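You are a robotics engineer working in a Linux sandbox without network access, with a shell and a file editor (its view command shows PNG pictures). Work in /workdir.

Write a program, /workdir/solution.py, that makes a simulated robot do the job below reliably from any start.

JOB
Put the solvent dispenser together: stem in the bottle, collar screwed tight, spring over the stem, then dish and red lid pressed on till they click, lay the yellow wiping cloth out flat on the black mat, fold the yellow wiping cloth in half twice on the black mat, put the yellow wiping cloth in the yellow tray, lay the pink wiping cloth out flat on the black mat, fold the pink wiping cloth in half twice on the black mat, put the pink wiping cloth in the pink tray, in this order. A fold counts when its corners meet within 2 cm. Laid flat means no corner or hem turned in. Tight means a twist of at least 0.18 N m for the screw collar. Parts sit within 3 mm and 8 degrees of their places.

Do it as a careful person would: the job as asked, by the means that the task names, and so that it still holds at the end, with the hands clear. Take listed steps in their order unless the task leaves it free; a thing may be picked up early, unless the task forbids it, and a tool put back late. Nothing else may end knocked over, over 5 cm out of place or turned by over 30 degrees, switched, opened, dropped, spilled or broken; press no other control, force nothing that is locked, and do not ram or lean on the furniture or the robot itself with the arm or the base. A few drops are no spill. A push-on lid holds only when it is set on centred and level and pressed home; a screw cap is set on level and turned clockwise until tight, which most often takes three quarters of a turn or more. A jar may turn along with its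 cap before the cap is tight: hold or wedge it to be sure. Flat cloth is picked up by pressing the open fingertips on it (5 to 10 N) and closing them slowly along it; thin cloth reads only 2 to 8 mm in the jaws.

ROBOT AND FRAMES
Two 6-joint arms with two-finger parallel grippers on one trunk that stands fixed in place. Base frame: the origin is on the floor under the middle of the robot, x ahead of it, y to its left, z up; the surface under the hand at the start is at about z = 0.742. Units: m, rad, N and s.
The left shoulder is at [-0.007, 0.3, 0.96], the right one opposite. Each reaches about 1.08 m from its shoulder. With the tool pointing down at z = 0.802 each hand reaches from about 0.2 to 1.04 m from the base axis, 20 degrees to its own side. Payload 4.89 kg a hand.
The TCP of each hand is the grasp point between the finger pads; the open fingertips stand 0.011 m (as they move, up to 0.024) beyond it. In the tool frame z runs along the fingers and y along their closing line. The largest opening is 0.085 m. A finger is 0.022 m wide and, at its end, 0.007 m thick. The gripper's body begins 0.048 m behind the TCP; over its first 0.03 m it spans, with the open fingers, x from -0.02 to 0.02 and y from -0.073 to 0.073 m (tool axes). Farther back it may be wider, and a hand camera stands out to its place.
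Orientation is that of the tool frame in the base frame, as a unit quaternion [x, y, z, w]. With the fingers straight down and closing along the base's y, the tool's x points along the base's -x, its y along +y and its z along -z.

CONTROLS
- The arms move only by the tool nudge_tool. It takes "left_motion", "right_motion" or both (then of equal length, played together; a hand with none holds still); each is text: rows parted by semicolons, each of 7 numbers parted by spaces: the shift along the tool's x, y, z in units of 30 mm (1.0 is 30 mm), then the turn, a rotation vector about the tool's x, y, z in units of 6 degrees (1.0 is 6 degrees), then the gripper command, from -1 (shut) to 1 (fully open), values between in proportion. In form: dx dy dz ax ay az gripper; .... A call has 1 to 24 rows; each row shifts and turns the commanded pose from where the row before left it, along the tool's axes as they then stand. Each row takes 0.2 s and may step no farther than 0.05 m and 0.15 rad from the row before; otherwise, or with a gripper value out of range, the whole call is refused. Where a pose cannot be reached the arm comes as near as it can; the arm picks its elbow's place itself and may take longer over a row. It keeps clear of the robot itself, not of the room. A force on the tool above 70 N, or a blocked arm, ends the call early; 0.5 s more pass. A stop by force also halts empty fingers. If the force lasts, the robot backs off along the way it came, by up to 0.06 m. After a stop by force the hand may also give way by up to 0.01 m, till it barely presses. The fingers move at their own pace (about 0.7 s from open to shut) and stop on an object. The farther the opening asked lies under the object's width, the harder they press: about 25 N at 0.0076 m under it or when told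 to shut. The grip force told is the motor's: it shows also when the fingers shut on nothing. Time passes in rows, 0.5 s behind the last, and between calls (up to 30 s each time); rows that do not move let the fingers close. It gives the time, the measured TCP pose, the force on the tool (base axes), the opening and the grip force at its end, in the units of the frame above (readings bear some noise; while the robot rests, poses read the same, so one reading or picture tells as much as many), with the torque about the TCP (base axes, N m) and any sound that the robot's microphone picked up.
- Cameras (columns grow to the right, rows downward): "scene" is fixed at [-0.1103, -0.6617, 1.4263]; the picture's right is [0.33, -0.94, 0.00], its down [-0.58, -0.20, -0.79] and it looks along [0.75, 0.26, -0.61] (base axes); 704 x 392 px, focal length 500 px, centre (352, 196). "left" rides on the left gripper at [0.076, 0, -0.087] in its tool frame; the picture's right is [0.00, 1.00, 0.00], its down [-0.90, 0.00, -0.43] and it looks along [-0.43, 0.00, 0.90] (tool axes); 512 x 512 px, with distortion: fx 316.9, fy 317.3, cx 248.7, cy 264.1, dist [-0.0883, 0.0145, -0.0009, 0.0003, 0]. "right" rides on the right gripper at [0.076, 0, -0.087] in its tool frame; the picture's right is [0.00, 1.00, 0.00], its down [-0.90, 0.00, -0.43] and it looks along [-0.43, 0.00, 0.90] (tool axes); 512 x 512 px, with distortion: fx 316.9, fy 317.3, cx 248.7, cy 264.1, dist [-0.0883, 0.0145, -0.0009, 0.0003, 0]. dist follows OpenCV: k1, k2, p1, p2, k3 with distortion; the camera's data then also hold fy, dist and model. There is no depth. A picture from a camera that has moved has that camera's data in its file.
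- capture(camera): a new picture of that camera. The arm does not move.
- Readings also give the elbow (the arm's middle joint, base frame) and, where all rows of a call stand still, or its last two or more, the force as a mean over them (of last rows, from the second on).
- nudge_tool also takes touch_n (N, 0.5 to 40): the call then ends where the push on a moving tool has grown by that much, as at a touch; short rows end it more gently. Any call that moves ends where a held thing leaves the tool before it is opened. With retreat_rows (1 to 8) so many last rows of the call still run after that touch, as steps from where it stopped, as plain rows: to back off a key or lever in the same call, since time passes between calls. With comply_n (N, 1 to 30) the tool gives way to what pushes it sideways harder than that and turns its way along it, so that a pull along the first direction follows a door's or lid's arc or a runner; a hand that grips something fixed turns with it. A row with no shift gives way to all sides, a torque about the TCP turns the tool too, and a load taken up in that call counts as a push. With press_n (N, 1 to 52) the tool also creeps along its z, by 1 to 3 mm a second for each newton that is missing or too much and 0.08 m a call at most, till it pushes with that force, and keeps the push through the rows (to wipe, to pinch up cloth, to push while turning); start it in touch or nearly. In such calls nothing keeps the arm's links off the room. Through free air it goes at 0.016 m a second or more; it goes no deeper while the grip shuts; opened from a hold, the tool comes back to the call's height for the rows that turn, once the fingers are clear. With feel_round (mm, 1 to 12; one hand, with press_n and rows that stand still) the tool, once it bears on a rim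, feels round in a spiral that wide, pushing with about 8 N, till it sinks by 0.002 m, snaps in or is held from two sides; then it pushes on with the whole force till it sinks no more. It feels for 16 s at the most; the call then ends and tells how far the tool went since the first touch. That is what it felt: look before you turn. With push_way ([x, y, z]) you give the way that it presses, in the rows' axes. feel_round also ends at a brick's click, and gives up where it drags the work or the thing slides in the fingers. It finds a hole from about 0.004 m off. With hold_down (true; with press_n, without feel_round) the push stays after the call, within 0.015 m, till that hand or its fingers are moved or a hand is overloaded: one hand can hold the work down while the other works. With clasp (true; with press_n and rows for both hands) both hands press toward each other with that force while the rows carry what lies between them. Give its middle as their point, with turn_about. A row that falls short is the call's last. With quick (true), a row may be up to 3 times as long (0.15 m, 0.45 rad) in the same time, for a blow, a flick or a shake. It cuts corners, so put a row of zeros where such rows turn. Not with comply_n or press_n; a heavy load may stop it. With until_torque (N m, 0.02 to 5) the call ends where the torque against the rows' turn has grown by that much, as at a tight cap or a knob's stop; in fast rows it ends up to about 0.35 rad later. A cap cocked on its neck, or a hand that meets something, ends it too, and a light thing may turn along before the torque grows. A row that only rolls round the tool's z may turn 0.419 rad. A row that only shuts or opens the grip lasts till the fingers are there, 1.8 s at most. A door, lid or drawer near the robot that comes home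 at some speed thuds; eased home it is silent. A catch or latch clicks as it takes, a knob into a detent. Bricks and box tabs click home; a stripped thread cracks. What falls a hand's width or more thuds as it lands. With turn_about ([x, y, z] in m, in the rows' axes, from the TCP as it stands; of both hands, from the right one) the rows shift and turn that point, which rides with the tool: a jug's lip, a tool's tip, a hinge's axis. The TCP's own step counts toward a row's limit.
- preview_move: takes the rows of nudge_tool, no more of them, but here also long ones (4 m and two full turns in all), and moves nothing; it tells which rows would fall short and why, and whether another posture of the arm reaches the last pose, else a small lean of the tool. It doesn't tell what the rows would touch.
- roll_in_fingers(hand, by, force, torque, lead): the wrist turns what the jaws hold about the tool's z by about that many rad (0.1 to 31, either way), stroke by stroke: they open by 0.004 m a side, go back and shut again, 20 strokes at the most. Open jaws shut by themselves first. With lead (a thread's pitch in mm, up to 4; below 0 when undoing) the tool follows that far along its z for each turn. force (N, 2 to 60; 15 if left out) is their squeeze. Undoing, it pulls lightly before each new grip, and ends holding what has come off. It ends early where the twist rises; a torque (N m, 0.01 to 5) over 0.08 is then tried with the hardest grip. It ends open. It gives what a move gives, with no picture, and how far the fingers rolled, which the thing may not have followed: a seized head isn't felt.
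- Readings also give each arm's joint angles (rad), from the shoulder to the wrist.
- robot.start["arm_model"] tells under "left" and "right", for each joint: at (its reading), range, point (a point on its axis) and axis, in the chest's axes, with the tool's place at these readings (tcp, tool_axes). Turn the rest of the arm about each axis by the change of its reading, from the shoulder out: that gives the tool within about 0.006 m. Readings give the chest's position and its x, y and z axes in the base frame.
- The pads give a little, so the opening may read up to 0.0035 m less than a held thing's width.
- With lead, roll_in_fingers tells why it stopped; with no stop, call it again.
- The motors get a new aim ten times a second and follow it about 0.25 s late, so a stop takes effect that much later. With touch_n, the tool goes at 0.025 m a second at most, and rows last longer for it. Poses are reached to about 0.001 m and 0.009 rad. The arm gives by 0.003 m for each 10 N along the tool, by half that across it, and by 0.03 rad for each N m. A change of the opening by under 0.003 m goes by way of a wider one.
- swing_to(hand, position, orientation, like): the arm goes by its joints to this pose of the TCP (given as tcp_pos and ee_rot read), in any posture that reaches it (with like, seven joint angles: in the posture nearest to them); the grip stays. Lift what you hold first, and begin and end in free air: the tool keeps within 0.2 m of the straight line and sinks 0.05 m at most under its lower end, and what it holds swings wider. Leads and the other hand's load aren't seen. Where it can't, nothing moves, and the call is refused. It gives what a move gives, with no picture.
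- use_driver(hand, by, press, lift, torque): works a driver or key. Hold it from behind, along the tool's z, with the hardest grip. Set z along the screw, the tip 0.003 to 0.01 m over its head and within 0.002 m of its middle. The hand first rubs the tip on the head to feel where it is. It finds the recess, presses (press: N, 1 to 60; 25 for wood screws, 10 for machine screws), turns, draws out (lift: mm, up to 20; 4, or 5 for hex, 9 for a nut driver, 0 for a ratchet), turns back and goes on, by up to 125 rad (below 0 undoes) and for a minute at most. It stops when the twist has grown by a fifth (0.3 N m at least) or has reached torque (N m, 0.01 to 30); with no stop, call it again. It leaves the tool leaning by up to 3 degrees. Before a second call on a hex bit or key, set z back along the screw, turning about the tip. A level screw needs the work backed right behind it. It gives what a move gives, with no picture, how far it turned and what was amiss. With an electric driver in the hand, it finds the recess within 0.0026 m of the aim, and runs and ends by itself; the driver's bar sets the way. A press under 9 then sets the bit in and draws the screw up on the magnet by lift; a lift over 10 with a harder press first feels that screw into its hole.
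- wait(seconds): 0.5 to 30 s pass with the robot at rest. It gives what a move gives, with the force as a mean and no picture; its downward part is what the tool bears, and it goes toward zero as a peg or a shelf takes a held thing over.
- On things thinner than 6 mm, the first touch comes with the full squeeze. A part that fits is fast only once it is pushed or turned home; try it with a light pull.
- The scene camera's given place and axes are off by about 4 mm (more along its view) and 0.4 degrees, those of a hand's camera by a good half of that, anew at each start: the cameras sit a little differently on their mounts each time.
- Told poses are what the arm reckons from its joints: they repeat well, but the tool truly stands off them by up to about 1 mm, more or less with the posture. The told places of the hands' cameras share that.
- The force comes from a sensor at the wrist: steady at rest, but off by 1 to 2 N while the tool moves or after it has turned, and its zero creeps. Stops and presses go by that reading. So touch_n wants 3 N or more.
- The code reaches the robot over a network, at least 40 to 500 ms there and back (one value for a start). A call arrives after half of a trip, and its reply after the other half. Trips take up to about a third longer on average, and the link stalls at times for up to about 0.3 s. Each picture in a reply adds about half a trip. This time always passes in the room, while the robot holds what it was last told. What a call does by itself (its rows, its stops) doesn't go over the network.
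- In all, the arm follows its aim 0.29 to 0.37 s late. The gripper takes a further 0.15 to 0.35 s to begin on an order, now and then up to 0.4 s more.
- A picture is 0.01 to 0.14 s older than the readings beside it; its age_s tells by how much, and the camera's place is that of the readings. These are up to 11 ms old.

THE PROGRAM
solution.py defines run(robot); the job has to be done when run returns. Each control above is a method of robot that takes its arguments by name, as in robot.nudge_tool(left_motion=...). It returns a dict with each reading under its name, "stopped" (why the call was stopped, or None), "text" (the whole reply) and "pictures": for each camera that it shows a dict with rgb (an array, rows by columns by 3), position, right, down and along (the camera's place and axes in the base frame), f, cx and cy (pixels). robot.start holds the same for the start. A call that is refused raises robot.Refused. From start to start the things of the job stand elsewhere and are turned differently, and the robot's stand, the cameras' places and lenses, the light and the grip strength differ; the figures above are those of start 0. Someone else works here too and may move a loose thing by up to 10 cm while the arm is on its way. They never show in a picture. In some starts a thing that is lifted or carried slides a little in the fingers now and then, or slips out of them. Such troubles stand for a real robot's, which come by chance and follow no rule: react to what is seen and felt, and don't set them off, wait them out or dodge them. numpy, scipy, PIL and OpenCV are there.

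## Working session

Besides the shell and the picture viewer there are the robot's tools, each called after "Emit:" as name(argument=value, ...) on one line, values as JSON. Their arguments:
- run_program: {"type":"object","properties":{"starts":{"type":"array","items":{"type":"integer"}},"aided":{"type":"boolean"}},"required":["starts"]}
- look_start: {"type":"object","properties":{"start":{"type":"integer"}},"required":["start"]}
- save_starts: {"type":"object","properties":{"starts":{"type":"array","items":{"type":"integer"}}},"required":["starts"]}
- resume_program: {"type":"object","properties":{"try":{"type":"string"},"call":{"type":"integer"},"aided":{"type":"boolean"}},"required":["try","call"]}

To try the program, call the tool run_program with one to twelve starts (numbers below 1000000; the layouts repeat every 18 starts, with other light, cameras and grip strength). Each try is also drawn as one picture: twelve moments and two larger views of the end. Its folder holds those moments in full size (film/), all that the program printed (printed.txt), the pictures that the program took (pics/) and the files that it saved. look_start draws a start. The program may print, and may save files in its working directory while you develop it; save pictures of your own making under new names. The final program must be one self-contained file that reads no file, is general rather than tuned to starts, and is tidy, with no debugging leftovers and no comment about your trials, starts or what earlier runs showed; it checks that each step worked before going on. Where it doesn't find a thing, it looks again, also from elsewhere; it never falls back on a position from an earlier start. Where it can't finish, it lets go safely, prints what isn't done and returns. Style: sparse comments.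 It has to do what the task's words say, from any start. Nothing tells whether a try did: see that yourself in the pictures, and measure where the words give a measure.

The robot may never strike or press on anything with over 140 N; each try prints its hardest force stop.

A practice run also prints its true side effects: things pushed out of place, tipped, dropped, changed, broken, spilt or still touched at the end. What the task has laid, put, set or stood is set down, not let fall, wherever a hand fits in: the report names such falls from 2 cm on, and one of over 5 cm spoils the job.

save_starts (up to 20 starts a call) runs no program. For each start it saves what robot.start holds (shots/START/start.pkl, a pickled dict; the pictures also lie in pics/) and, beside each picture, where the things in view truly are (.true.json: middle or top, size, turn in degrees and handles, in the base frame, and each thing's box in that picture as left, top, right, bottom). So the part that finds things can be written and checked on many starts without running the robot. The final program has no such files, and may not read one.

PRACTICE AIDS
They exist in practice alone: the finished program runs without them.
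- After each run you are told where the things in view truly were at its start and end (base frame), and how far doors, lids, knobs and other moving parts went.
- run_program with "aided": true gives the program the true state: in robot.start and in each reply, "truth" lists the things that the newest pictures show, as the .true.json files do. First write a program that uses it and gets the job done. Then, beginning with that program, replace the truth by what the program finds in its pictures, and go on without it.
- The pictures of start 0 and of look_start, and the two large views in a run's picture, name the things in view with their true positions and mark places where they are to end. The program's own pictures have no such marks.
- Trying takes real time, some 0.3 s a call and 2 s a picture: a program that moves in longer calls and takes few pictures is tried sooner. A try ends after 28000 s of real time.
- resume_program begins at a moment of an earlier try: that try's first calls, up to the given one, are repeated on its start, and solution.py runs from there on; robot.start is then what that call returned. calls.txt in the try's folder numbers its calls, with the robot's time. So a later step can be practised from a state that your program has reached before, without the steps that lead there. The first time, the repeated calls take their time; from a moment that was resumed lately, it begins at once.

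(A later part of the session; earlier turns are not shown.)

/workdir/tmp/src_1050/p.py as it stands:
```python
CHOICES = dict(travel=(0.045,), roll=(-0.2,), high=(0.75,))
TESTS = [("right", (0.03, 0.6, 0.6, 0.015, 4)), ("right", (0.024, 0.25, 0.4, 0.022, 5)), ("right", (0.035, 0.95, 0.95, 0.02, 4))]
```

View /workdir/tmp/a.png

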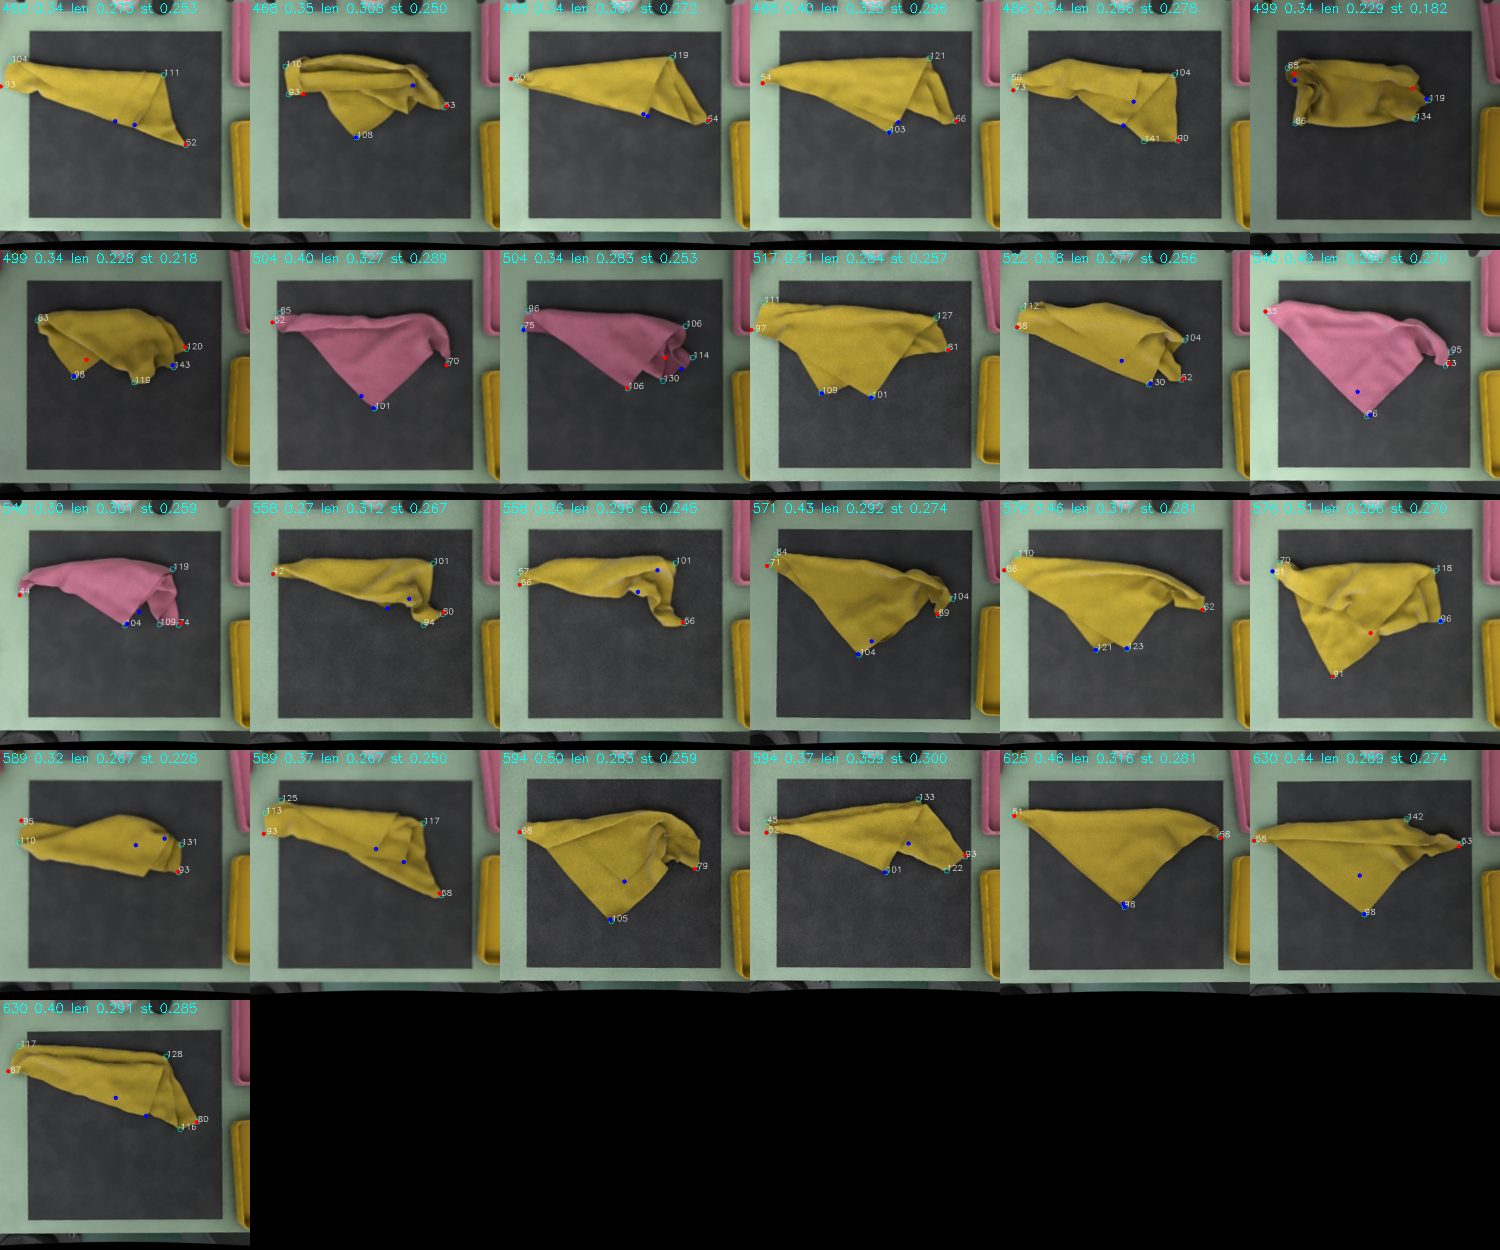

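```bash
cd /workdir; wc -l src/*.py; cat build.sh
```

```text
   184 src/base.py
    88 src/c0.py
    53 src/cdbg.py
   450 src/cloth.py
   156 src/csee.py
    86 src/dbg.py
   416 src/disp.py
     1 src/p.py
   137 src/rig.py
   237 src/see.py
    53 src/x1.py
    37 src/x10.py
   115 src/x11.py
    23 src/x12.py
    13 src/x13.py
    83 src/x14.py
   122 src/x2.py
   109 src/x3.py
     9 src/x4.py
    15 src/x5.py
    69 src/x6.py
   116 src/x7.py
    49 src/x8.py
    98 src/x9.py
  2719 total
#!/bin/bash
# usage: build.sh part1 part2 ...   (concatenates src/*.py into solution.py)
cd /workdir; : > solution.py; for p in "$@"; do cat src/$p.py >> solution.py; done; python3 -m py_compile solution.py && wc -l solution.py
```

```bash
cd /workdir; cat src/cloth.py
```

```text
TIP = tip_length(0)
SIDE_PITCH = math.radians(68)
SIDE_YAW = {"left": -1.35, "right": 1.2}
HOOK = vec(0.53, -0.04, 0)
HANG_Z = 0.915
AHEAD = vec(1, 0, 0)
LEFT = vec(0, 1, 0)
STILL = np.zeros(3)
HALF = CLOTH_SIDE / 2
PARK = {"left": (vec(0.45, 0.15, 1.0), down(-1.1, 0.3), GAP_MAX), "right": (vec(0.5, -0.7, 1.05), down(), GAP_MAX)}


class Cloth:
    """Lays one cloth out, folds it and puts it in its tray."""

    def __init__(self, rig, mat, colour, obstacles):
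        self.rig, self.mat, self.colour, self.obstacles = rig, mat, colour, obstacles
        self.tray = None
        self.picks = 0

    def tip(self, hand):
        p, R = self.rig.pose(hand)
        return p + R[:, 2] * TIP

    def holds(self, hand):
        return self.rig.opening[hand] == 0 and self.rig.gap(hand) > 0.0005

    def reach(self, hand, tip, R, square=False, then=STILL):
        """The pose that puts the shut fingertips at tip, leant outward as far as needed; square keeps both level."""
        out = tip - self.rig.kin[hand].point[0]
        for angle in np.radians(np.arange(0, 60, 3)):
            leant = lean(R, R[:, 0] * (R[:, 0] @ out) if square else out, angle)
            p = tip - leant[:, 2] * TIP
            if self.rig.reaches(hand, p, leant) and (then is STILL or self.rig.reaches(hand, p + then, leant)):
                return p, leant
        raise Trouble("a place is out of reach")

    def carry(self, paths, **options):
        """Moves hands that hold the cloth."""
        rig = self.rig
        holding = [h for h in paths if rig.opening[h] == 0]
        if rig.play(paths, **options) or rig.short or not all(self.holds(h) for h in holding):
            raise Trouble("the %s cloth was not carried to its place" % self.colour)

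    def look(self, centre, z):
        rig = self.rig
        eye = rig.leaning("right", at(centre + AHEAD * 0.065, z), down(0, -0.15))
        rig.play({"left": [(PARK["left"][0] + LEFT * max(0.0, centre[1] + 0.25),) + PARK["left"][1:]], "right": [eye + (GAP_MAX,)]})
        return rig.look("right")

    def locate_tray(self):
        spots = [self.mat + vec(dx, dy, 0) for dx, dy in ((0.05, -0.29), (0.18, -0.29), (-0.08, -0.29), (0.05, -0.15), (0.05, 0.3))]
        for spot, z in ([(self.tray.middle, 0.99)] if self.tray else []) + [(spot, 1.14) for spot in spots]:
            tray = find_tray(self.look(spot, z), self.colour, spot)
            if tray and z < 1.1 and norm(tray.middle - spot) < 0.03:
                self.tray = tray
                keep(self.rig, "tray")  #D
                return
            if tray:
                self.tray = find_tray(self.look(tray.middle, 0.99), self.colour, tray.middle) or tray
                return
        if self.tray is None:
            raise Trouble("the %s tray was not found" % self.colour)

    def locate(self, *spots):
        """The cloth's outline, looked for at the spots and then all over the table."""
        spots += tuple(self.mat + vec(dx, dy, 0) for dx, dy in ((0, 0), (0.06, 0.3), (0.22, 0.25), (0.05, -0.25), (0.25, -0.1), (-0.05, 0.5)))
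        for spot in spots:
            outline = find_cloth(self.look(spot, 1.12), self.colour, spot, self.tray)
            if outline and (not outline.whole or norm(outline.middle - spot) > 0.15):
                outline = find_cloth(self.look(outline.middle, 1.12), self.colour, outline.middle, self.tray)
            if outline:
                return outline
        return None

    def set_on(self, spots, opening):
        """Sets each hand's fingertips down at its (spot, orientation, shift to come)."""
        rig = self.rig
        low = {}
        for hand, (spot, R, shift) in spots.items():
            p, R = self.reach(hand, at(spot, MAT_Z), R, opening > 0, shift)
            low[hand] = p + UP * (0.001 + 0.011 * abs(R[2, 0])) + R[:, 2] * (TIP - tip_length(opening)), R
        if rig.play({h: [(p + UP * 0.09, R, opening), (p + UP * 0.025, R)] for h, (p, R) in low.items()}) or rig.short:
            raise Trouble("the %s cloth was not reached" % self.colour)
        rig.play({h: [pose] for h, pose in low.items()}, step=0.01, touch_n=8)

    def rise(self, hands, *heights):
        rig = self.rig
        rig.play({h: [self.reach(h, self.tip(h) + UP * up, rig.pose(h)[1]) for up in heights] for h in hands})

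    def pinch(self, spots, opening):
        """Pinches the cloth up at each hand's (spot, orientation, drift while closing); true if all hold it."""
        rig = self.rig
        self.set_on(spots, opening)
        poses = {h: rig.pose(h) + (spots[h][2],) for h in spots}
        rig.play({h: [(p + drift * k, R, opening * (1 - k)) for k in (0, 0, 0.2, 0.4, 0.6, 0.8, 1, 1, 1)]
                  for h, (p, R, drift) in poses.items()}, press_n=7)
        log("closed", opening, [rig.gap(h) for h in spots], rig.now["time_s"])  #D
        self.rise(spots, 0.012)
        log("pinched", [rig.gap(h) for h in spots])  #D
        if all(rig.gap(hand) > 0.0012 for hand in spots):
            return True
        self.let_go({h: -s[2] for h, s in spots.items()}, opening)
        return False

    def wipe(self, spots, force=4):
        """Draws the cloth along under each hand's shut fingertips: (spot, orientation, shift)."""
        rig = self.rig
        self.set_on(spots, 0)
        poses = {h: rig.pose(h) + (spots[h][2],) for h in spots}
        rig.play({h: [(p, R), (p, R), (p + shift, R)] for h, (p, R, shift) in poses.items()}, step=0.008, press_n=force)
        self.rise(spots, 0.02, 0.16)

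    def let_go(self, shifts, opening, **options):
        rig = self.rig
        poses = {h: rig.pose(h) + (shift,) for h, shift in shifts.items()}
        rig.play({h: [(p + shift * k, R, opening * min(k, 1)) for k in (0.2, 0.4, 0.6, 0.8, 1, 1.15)]
                  for h, (p, R, shift) in poses.items()}, **options)
        self.rise(shifts, 0.03, 0.15)

    def set_down(self):
        """Lays the cloth on the mat if a hand still holds it, and clears the hands."""
        rig = self.rig
        holders = [h for h in HANDS if self.holds(h)][-1:]
        for hand in HANDS:
            if hand not in holders:
                rig.grip(hand, max(rig.opening[hand], 0.04))
                self.rise([hand], max(0.005, 0.95 - self.tip(hand)[2]))
                rig.move(hand, PARK[hand])
        for hand in holders:
            end = self.mat + vec(-0.08, 0.09, 0)
            R = down(-1.1 if hand == "left" else 0.0)
            self.rise([hand], max(0.005, 1.08 - self.tip(hand)[2]))
            rig.move(hand, *[self.reach(hand, end + AHEAD * back + UP * up, R) for back, up in ((0.12, 0.35), (0.06, 0.15), (0, 0.018))])
            self.let_go({hand: STILL}, 0.05)

    def station(self, hand, away=0.21, z=0.96):
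        return at(HOOK - heading(SIDE_YAW[hand]) * away, z), down(SIDE_YAW[hand], SIDE_PITCH), GAP_MAX

    def scan(self, taker, holder):
        """Turns the hanging cloth before the taker's camera."""
        rig = self.rig
        z = rig.pose(holder)[0][2]
        for _ in range(4):
            self.carry({holder: [(at(HOOK, z), down(-1.2))], taker: [self.station(taker)]})
            view = rig.look(taker)
            mask, low = hanging_mask(view, self.colour, HOOK)
            if mask is not None and (abs(low[2] - HANG_Z) < 0.02 or z in (1.06, 1.31)):
                break
            z = float(np.clip(z - 0.1 if mask is None else z + HANG_Z - low[2], 1.06, 1.31))
        else:
            raise Trouble("the hanging cloth is not seen")
        sights = [(view, mask, -1.2)]
        for yaw in (-0.4, 0.4, 1.2):
            self.carry({holder: [(at(HOOK, z), down(yaw))] * 2}, swing=0.14)
            view = rig.look(taker)
            sights.append((view, hanging_mask(view, self.colour, HOOK)[0], yaw))
        hull = Hull(HOOK, [s for s in sights if s[1] is not None], low[2])
        if hull.low is None:
            raise Trouble("the hanging cloth is not seen")
        log("scan", taker, "len", self.tip(holder)[2] - hull.low, rig.now["time_s"])  #D
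        return hull

    def take(self, taker, holder, hull, up, misses):
        """Grips the hanging cloth at its hem, that far over its lowest corner; after misses, deeper and at a slant."""
        rig = self.rig
        way = heading(SIDE_YAW[taker])
        ends = hull.ends(hull.low + max(up, 0.025))
        lowest = np.mean(hull.ends(hull.low), 0)

        def yaw_for(near, far):
            return wrap(bearing(way) - bearing(far - near))

        def cost(pair):
            awkward = abs(yaw_for(*pair) - 0.25 * SIDE_YAW[holder])
            return awkward + 99 * (awkward > 2.4) + 100 * norm(pair[0] - lowest) * (up < 0.03)

        near, far = min((ends, ends[::-1]), key=cost)
        yaw = yaw_for(near, far)
        yaw -= math.copysign(0.7, yaw) * (misses == 2)
        aim, depth = (near, 0.024) if up > 0.03 else (lowest, 0.017)
        R = down(SIDE_YAW[taker], SIDE_PITCH)
        goal = at(HOOK + turn(UP * yaw) @ aim, hull.low + up + 0.003 * misses) + way * (depth + 0.011 * misses) - R[:, 2] * TIP
        lowest = at(HOOK + turn(UP * yaw) @ lowest, hull.low)
        self.carry({holder: [(rig.pose(holder)[0], down(yaw))] * 4, taker: [(goal - way * 0.1, R, min(GAP_MAX, (0.06 if up > 0.03 else 0.045) + 0.02 * misses))] * 4})
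        view = rig.look(taker)
        seen = hanging_mask(view, self.colour, lowest)[1]
        if seen is not None and norm(seen - lowest) < 0.06:
            goal = goal + (seen - lowest) * (1 if up < 0.03 else UP)
        flip(rig, self.colour, view, "pre", view.project(goal + R[:, 2] * TIP))  #D
        rig.move(taker, (goal - way * 0.08, R), (goal, R), step=0.03)
        gap = rig.grip(taker, 0)
        log("took", taker, up, gap, rig.now["time_s"])  #D
        if gap < 0.0008:
            rig.move(taker, (goal - way * 0.12, R, GAP_MAX))
        return gap >= 0.0008

    def level(self, middle, Rl, Rr, slack):
        """Brings both hands, which hold the cloth, side by side."""
        left, right = self.tip("left"), self.tip("right")
        span = norm(left - right) - slack
        paths = {h: [] for h in HANDS}
        for t in (0.3, 0.65, 1):
            centre = (left + right) / 2 * (1 - t) + middle * t
            side = unit(unit(left - right) * (1 - t) + LEFT * t) * span / 2
            for h, R, k in zip(HANDS, (Rl, Rr), (1, -1)):
                paths[h].append(self.reach(h, centre + side * k, down(*(angles(self.rig.pose(h)[1]) * (1 - t) + angles(R) * t))))
        self.carry(paths)

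    def hand_over(self, taker, holder):
        rig = self.rig
        self.level(at(HOOK, 1.15), down(-1.1, 0.6), down(1.1, 0.6), 0.015)
        rig.grip(holder, GAP_MAX)
        p, R = rig.pose(holder)
        rig.move(holder, (p - R[:, 2] * 0.06, R))
        self.carry({holder: [self.station(holder, 0.25, 1.0)], taker: [(at(HOOK, 1.27), down(-1.2))]})

    def stretch(self, most):
        """Draws the hands apart till the cloth is taut; returns their distance."""
        rig = self.rig
        way = self.tip("left") - self.tip("right")
        shift = unit(way) * max(most - norm(way), 0.002) / 2
        (pl, Rl), (pr, Rr) = rig.pose("left"), rig.pose("right")
        taut = rig.play({"left": [(pl + shift, Rl)], "right": [(pr - shift, Rr)]}, step=0.003, touch_n=3)
        log("stretch", norm(way), norm(self.tip("left") - self.tip("right")), bool(taut), [rig.gap(h) for h in HANDS])  #D
        return norm(self.tip("left") - self.tip("right")) - 0.006 * bool(taut)

    def spread(self, ends, way, depth, drag, last):
        """Lays down what hangs that deep from the hands, drawing them along way to their (tip, orientation) in ends."""
        run = depth + drag
        path = [(-way * back, up) for back, up in ((run, depth + 0.035), (run - 0.02, depth), (run - depth * 0.55, depth * 0.45))]
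        self.carry({h: [self.reach(h, at(tip + shift, MAT_Z + up), R) for shift, up in path + last[h]]
                    for h, (tip, R) in ends.items()}, step=0.035)

    def pick_up(self, outline):
        """Lifts the cloth by a corner of its outline, another one each time, or else out of the tray."""
        grips = []
        for _, p, into, angle in sorted(outline.corners(), key=lambda k: k[3]) if outline else ():
            spot, R = p + into * 0.04, down(wrap(2 * bearing(into)) / 2)
            room = clearance(at(spot, MAT_Z + TIP) + hand_points(0.05) @ R.T, self.obstacles + self.tray.rim())
            if room > 0.01 and outline.inset(spot) > 0.008 and spot[0] > self.mat[0] - HALF - 0.035:
                grips.append((spot, R))
        grips = grips or [(outline.middle, down()) if outline else (self.tray.middle, down(self.tray.skew))]
        spot, R = grips[-(self.picks // 2 + 1) % len(grips) if self.picks % 2 else self.picks // 2 % len(grips)]
        self.picks += 1
        draw(self.rig, self.colour, outline, "heap", [spot])  #D
        if not self.pinch({"right": (spot, R, STILL)}, 0.05):
            return False
        yaw = angles(R)[0]
        above = at((spot + self.mat + vec(-0.1, 0.15, 0)) / 2, 1.17)
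        self.carry({"right": [self.reach("right", at(spot, 0.92), R), self.reach("right", above, down(yaw / 2 - 0.6)), (at(HOOK, 1.2), down(-1.2))]})
        return True

    def untangle(self):
        """Passes the hanging cloth from corner to corner, then lays it down doubled, with one hem lying free."""
        holder, taker = "right", "left"
        passes = misses = 0
        while misses < 4:
            hull = self.scan(taker, holder)
            last = holder == "left" and (self.tip(holder)[2] - hull.low > 0.255 or passes > 2)
            if not self.take(taker, holder, hull, 0.07 if last else 0.014, misses):
                misses += 1
            elif last:
                break
            else:
                self.hand_over(taker, holder)
                holder, taker, passes, misses = taker, holder, passes + 1, 0
        else:
            raise Trouble("no corner of the %s cloth was caught" % self.colour)
        Rl, Rr = down(-1.1, 0.55), down(1.1, 0.55)
        self.level(at(self.mat + vec(-0.1, 0.1, 0), 1.08), Rl, Rr, -0.01)
        side = LEFT * self.stretch(0.35) / 2
        end = self.mat + vec(0.08, 0.05, 0)
        last = {h: [(-AHEAD * 0.035, 0.03), (STILL, 0.012)] for h in HANDS}
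        self.spread({"left": (end + side, Rl), "right": (end - side, Rr)}, AHEAD, 0.22, 0.025, last)
        self.let_go({"left": LEFT * 0.02, "right": -LEFT * 0.02}, 0.05)

    def relay(self, left, right):
        """Takes the near corners, lets the cloth hang from them and lays it on the mat."""
        along = unit(at(right - left, 0))
        into = np.cross(UP, along)
        opening = 0.032
        spots = {h: (corner + into * (0.006 + opening / 2) + along * k * 0.014, down(bearing(along * k)), into * opening / 2)
                 for h, corner, k in (("left", left, 1), ("right", right, -1))}
        if not self.pinch(spots, opening):
            return False
        Rl, Rr = down(-math.pi / 2), down(math.pi / 2)
        self.level(at(self.mat + vec(0.0, 0.03, 0), 1.04), Rl, Rr, 0.0)
        side = LEFT * self.stretch(norm(self.tip("left") - self.tip("right")) + 0.05) / 2
        inset = 0.006 + opening
        end = self.mat + AHEAD * (inset - HALF - 0.022)
        last = {h: [(AHEAD * 0.002, 0.025), (AHEAD * 0.014, 0.004)] for h in HANDS}
        self.spread({"left": (end + side, Rl), "right": (end - side, Rr)}, -AHEAD, CLOTH_SIDE - inset - 0.005, 0.025, last)
        self.let_go({h: -AHEAD * 0.034 for h in HANDS}, opening, press_n=3)
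        return True

    def unroll(self, outline):
        """Draws the cloth away by its far corners, which unrolls the near hem."""
        nl, nr, fr, fl = outline.box()
        across, ahead = unit(fl - fr), unit(fl - nl)
        spots = {}
        for h, corner, k in (("left", fl, 1), ("right", fr, -1)):
            shift = AHEAD * np.clip(self.mat[0] + 0.165 - corner[0], 0.01, 0.075)
            spots[h] = corner - across * k * 0.03 - ahead * 0.022, down(-0.6 * k), shift
        log("unroll", [s[2][0] for s in spots.values()])  #D
        self.wipe(spots)

    def on_mat(self, outline):
        return outline.whole and np.abs(outline.points - self.mat)[:, :2].max() < MAT_SIDE / 2 + 0.004

    def lay_flat(self, outline, relays):
        fresh = False
        for _ in range(24):
            draw(self.rig, self.colour, outline, "lay")  #D
            spread = outline.area / CLOTH_SIDE ** 2 if outline else 0
            if spread > 0.9 and outline.misfit(CLOTH_SIDE, CLOTH_SIDE) < 0.0135 and self.on_mat(outline):
                return outline
            hems = outline.hems() if spread > 0.44 and norm((outline.middle - self.mat)[:2]) < 0.15 else []
            log("hems", [round(float(h[0]), 1) for h in hems], "spread", spread, self.rig.now["time_s"])  #D
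            if fresh and spread > 0.8:
                self.unroll(outline)
                fresh = False
            elif hems and hems[0][0] < 6 and relays < (4 if spread > 0.9 else 2):
                relays += 1
                fresh = self.relay(*hems[0][1:])
            else:
                relays, fresh = 0, False
                if self.pick_up(outline):
                    self.untangle()
            outline = self.locate()
        raise Trouble("the %s cloth could not be laid flat" % self.colour)

    def folded(self, centre, width, slack):
        """The outline of the cloth, which has to lie folded to that width."""
        outline = find_cloth(self.look(centre, 1.04 if width > HALF else 0.98), self.colour, centre, self.tray)
        draw(self.rig, self.colour, outline, "fold%d" % (1 + (width == HALF)))  #D
        if outline is None or outline.misfit(width, HALF) > slack or not self.on_mat(outline):
            raise Trouble("the corners of the %s cloth do not meet" % self.colour)
        return outline

    def fold_across(self, outline):
        """Lifts the cloth by its middle line, so that it hangs doubled, and lays it down that way."""
        nl, nr, fr, fl = outline.quad()
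        left, right = (nl + fl) / 2, (nr + fr) / 2
        across = unit(left - right)
        if not self.pinch({"left": (left - across * 0.025, down(bearing(-across)), STILL),
                           "right": (right + across * 0.025, down(bearing(across)), STILL)}, 0.04):
            raise Trouble("the %s cloth was not pinched up" % self.colour)
        side = LEFT * (norm(self.tip("left") - self.tip("right")) + 0.003) / 2
        Rl, Rr = down(-math.pi / 2), down(math.pi / 2)
        self.level(at((left + right) / 2, MAT_Z + 0.165), Rl, Rr, -0.003)
        scene(self.rig, self.colour, "hang")  #D
        end = self.mat + vec(-0.1, 0.015, 0)
        last = {h: [(AHEAD * 0.035, 0.03), (STILL, 0.008)] for h in HANDS}
        self.spread({"left": (end + side, Rl), "right": (end - side, Rr)}, -AHEAD, 0.118, 0.075, last)
        self.let_go({h: -AHEAD * 0.026 for h in HANDS}, 0.03)
        return self.folded(end + AHEAD * 0.05, CLOTH_SIDE, 0.016)

    def scoop(self, outline, travel, rolls, least):
        """Pushes the right edge up against a finger that pins the cloth; true if the jaws then hold that much."""
        rig = self.rig
        nl, nr, fr, fl = outline.box()
        edge, into = (nr + fr) / 2, unit(nl + fl - nr - fr)

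        def pose(k, z):
            roll, opening = rolls[0] + (rolls[1] - rolls[0]) * k, travel * (1 - k)
            R = lean(down(bearing(into) - math.pi / 2), into, roll)
            pad = at(edge + into * (travel * k - 0.006), z + 0.007 * math.sin(roll))
            return pad + R[:, 1] * opening / 2 - R[:, 2] * tip_length(opening), R, opening

        p, R, _ = pose(0, MAT_Z)
        rig.move("right", (p + UP * 0.07, R, travel), (p + UP * 0.015, R))
        rig.move("right", (p - UP * 0.004, R), step=0.005, touch_n=5)
        z = MAT_Z + rig.pose("right")[0][2] - p[2]
        log("touch", z - MAT_Z)  #D
        for shares in ((0, 0, 0.17, 0.33, 0.5), (0.67, 0.83, 1, 1, 1)):
            rig.move("right", *[pose(k, z) for k in shares], press_n=8)
            z += rig.pose("right")[0][2] - pose(shares[-1], z)[0][2]
        log("scooped", travel, rig.gap("right"), z - MAT_Z, rig.now["time_s"])  #D
        if rig.gap("right") > least:
            return True
        rig.move("right", *[pose(k, z) for k in (0.8, 0.6, 0.4, 0.2, 0, 0)], press_n=3)
        self.rise(["right"], 0.03, 0.12)
        return False

    def fold_along(self, outline):
        """Turns the right half over onto the left one."""
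        rig = self.rig
        for travel in (0.045, 0.052, 0.048):
            if self.scoop(outline, travel, (0.12, 0.35), 0.0032):
                break
            outline = self.folded(outline.middle, CLOTH_SIDE, 0.018)
        else:
            raise Trouble("the edge of the %s cloth was not caught" % self.colour)
        nl, nr, fr, fl = outline.box()
        middle, way = at((nl + nr + fr + fl) / 4, MAT_Z), unit(nl + fl - nr - fr)
        radius = norm(nl - nr) / 2 - travel + 0.006

        def on_arc(k):
            R = lean(down(bearing(way) - math.pi / 2), way, 0.35 - 0.65 * k)
            tip = middle - way * (radius + 0.001 * k) * math.cos(k * math.pi) + UP * (0.8 * radius * math.sin(k * math.pi) + 0.004 + 0.011 * k)
            return tip - R[:, 2] * TIP, R

        self.carry({"right": [on_arc(k) for k in np.array((2, 4, 6, 8, 10, 12, 14, 16, 17, 18)) / 18]})
        p, R = rig.pose("right")
        drift = (way + UP * 2 * abs(R[2, 1])) * 0.015
        rig.move("right", *[(p + drift * k, R, 0.03 * k) for k in (0.25, 0.5, 0.75, 1, 1)])
        rig.move("right", (p + drift + way * 0.045, R), (p + drift + way * 0.05 + UP * 0.08, R), step=0.012)
        self.rise(["right"], 0.06)
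        self.locate_tray()
        return self.folded(middle + way * HALF / 2, HALF, 0.016)

    def stow(self, outline):
        """Draws the folded cloth by its last fold over the rim into the tray."""
        rig = self.rig
        for travel in (0.035, 0.04, 0.045):
            if self.scoop(outline, travel, (0.25, 0.25), 0.0022):
                break
            outline = self.folded(outline.middle, HALF, 0.018)
        else:
            raise Trouble("the folded %s cloth was not caught" % self.colour)
        tip, way = at(self.tip("right"), MAT_Z), heading(self.tray.skew - math.pi / 2)
        end = self.tray.middle + way * (HALF / 2 - travel + 0.009)
        gate = self.tray.middle - way * (TRAY_SIDE / 2 + 0.03)
        yaw = angles(rig.pose("right")[1])[0]
        tail, last = tip + heading(yaw + math.pi / 2) * 0.08, tip
        path = [(tip + UP * 0.015, yaw)]
        curve = [tip * (1 - t) ** 2 + (gate - way * 0.09) * 2 * t * (1 - t) + gate * t * t for t in np.linspace(0.1, 1, 10)]
        for k, p in enumerate(curve + [gate + way * 0.03, gate + way * 0.06]):
            tail = p + unit(tail - p) * 0.08
            path.append((at(p, MAT_Z + min(0.07, 0.04 + 0.02 * k)), bearing(p - tail) + math.pi / 2))
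        path += [(end - way * 0.04 + UP * 0.05, self.tray.skew), (end + way * 0.004 + UP * 0.03, self.tray.skew), (end + UP * 0.012, self.tray.skew)]
        self.carry({"right": [self.reach("right", p, down(yaw)) for p, yaw in path]}, step=0.025)
        self.let_go({"right": way * 0.014}, 0.03)
        peek_tray(self, "end")  #D
        corners_now(self, "end")  #D

    def put_away(self):
        for attempt in range(ROUNDS):
            try:
                self.locate_tray()
                outline = self.locate(self.mat + vec(0.06, 0.3, 0)) if attempt == 0 else self.locate()
                return self.stow(self.fold_along(self.fold_across(self.lay_flat(outline, 2 * (attempt > 0)))))
            except Trouble as trouble:
                log("TROUBLE", trouble, self.rig.now["time_s"])  #D
                why = trouble
                self.set_down()
        raise why
```

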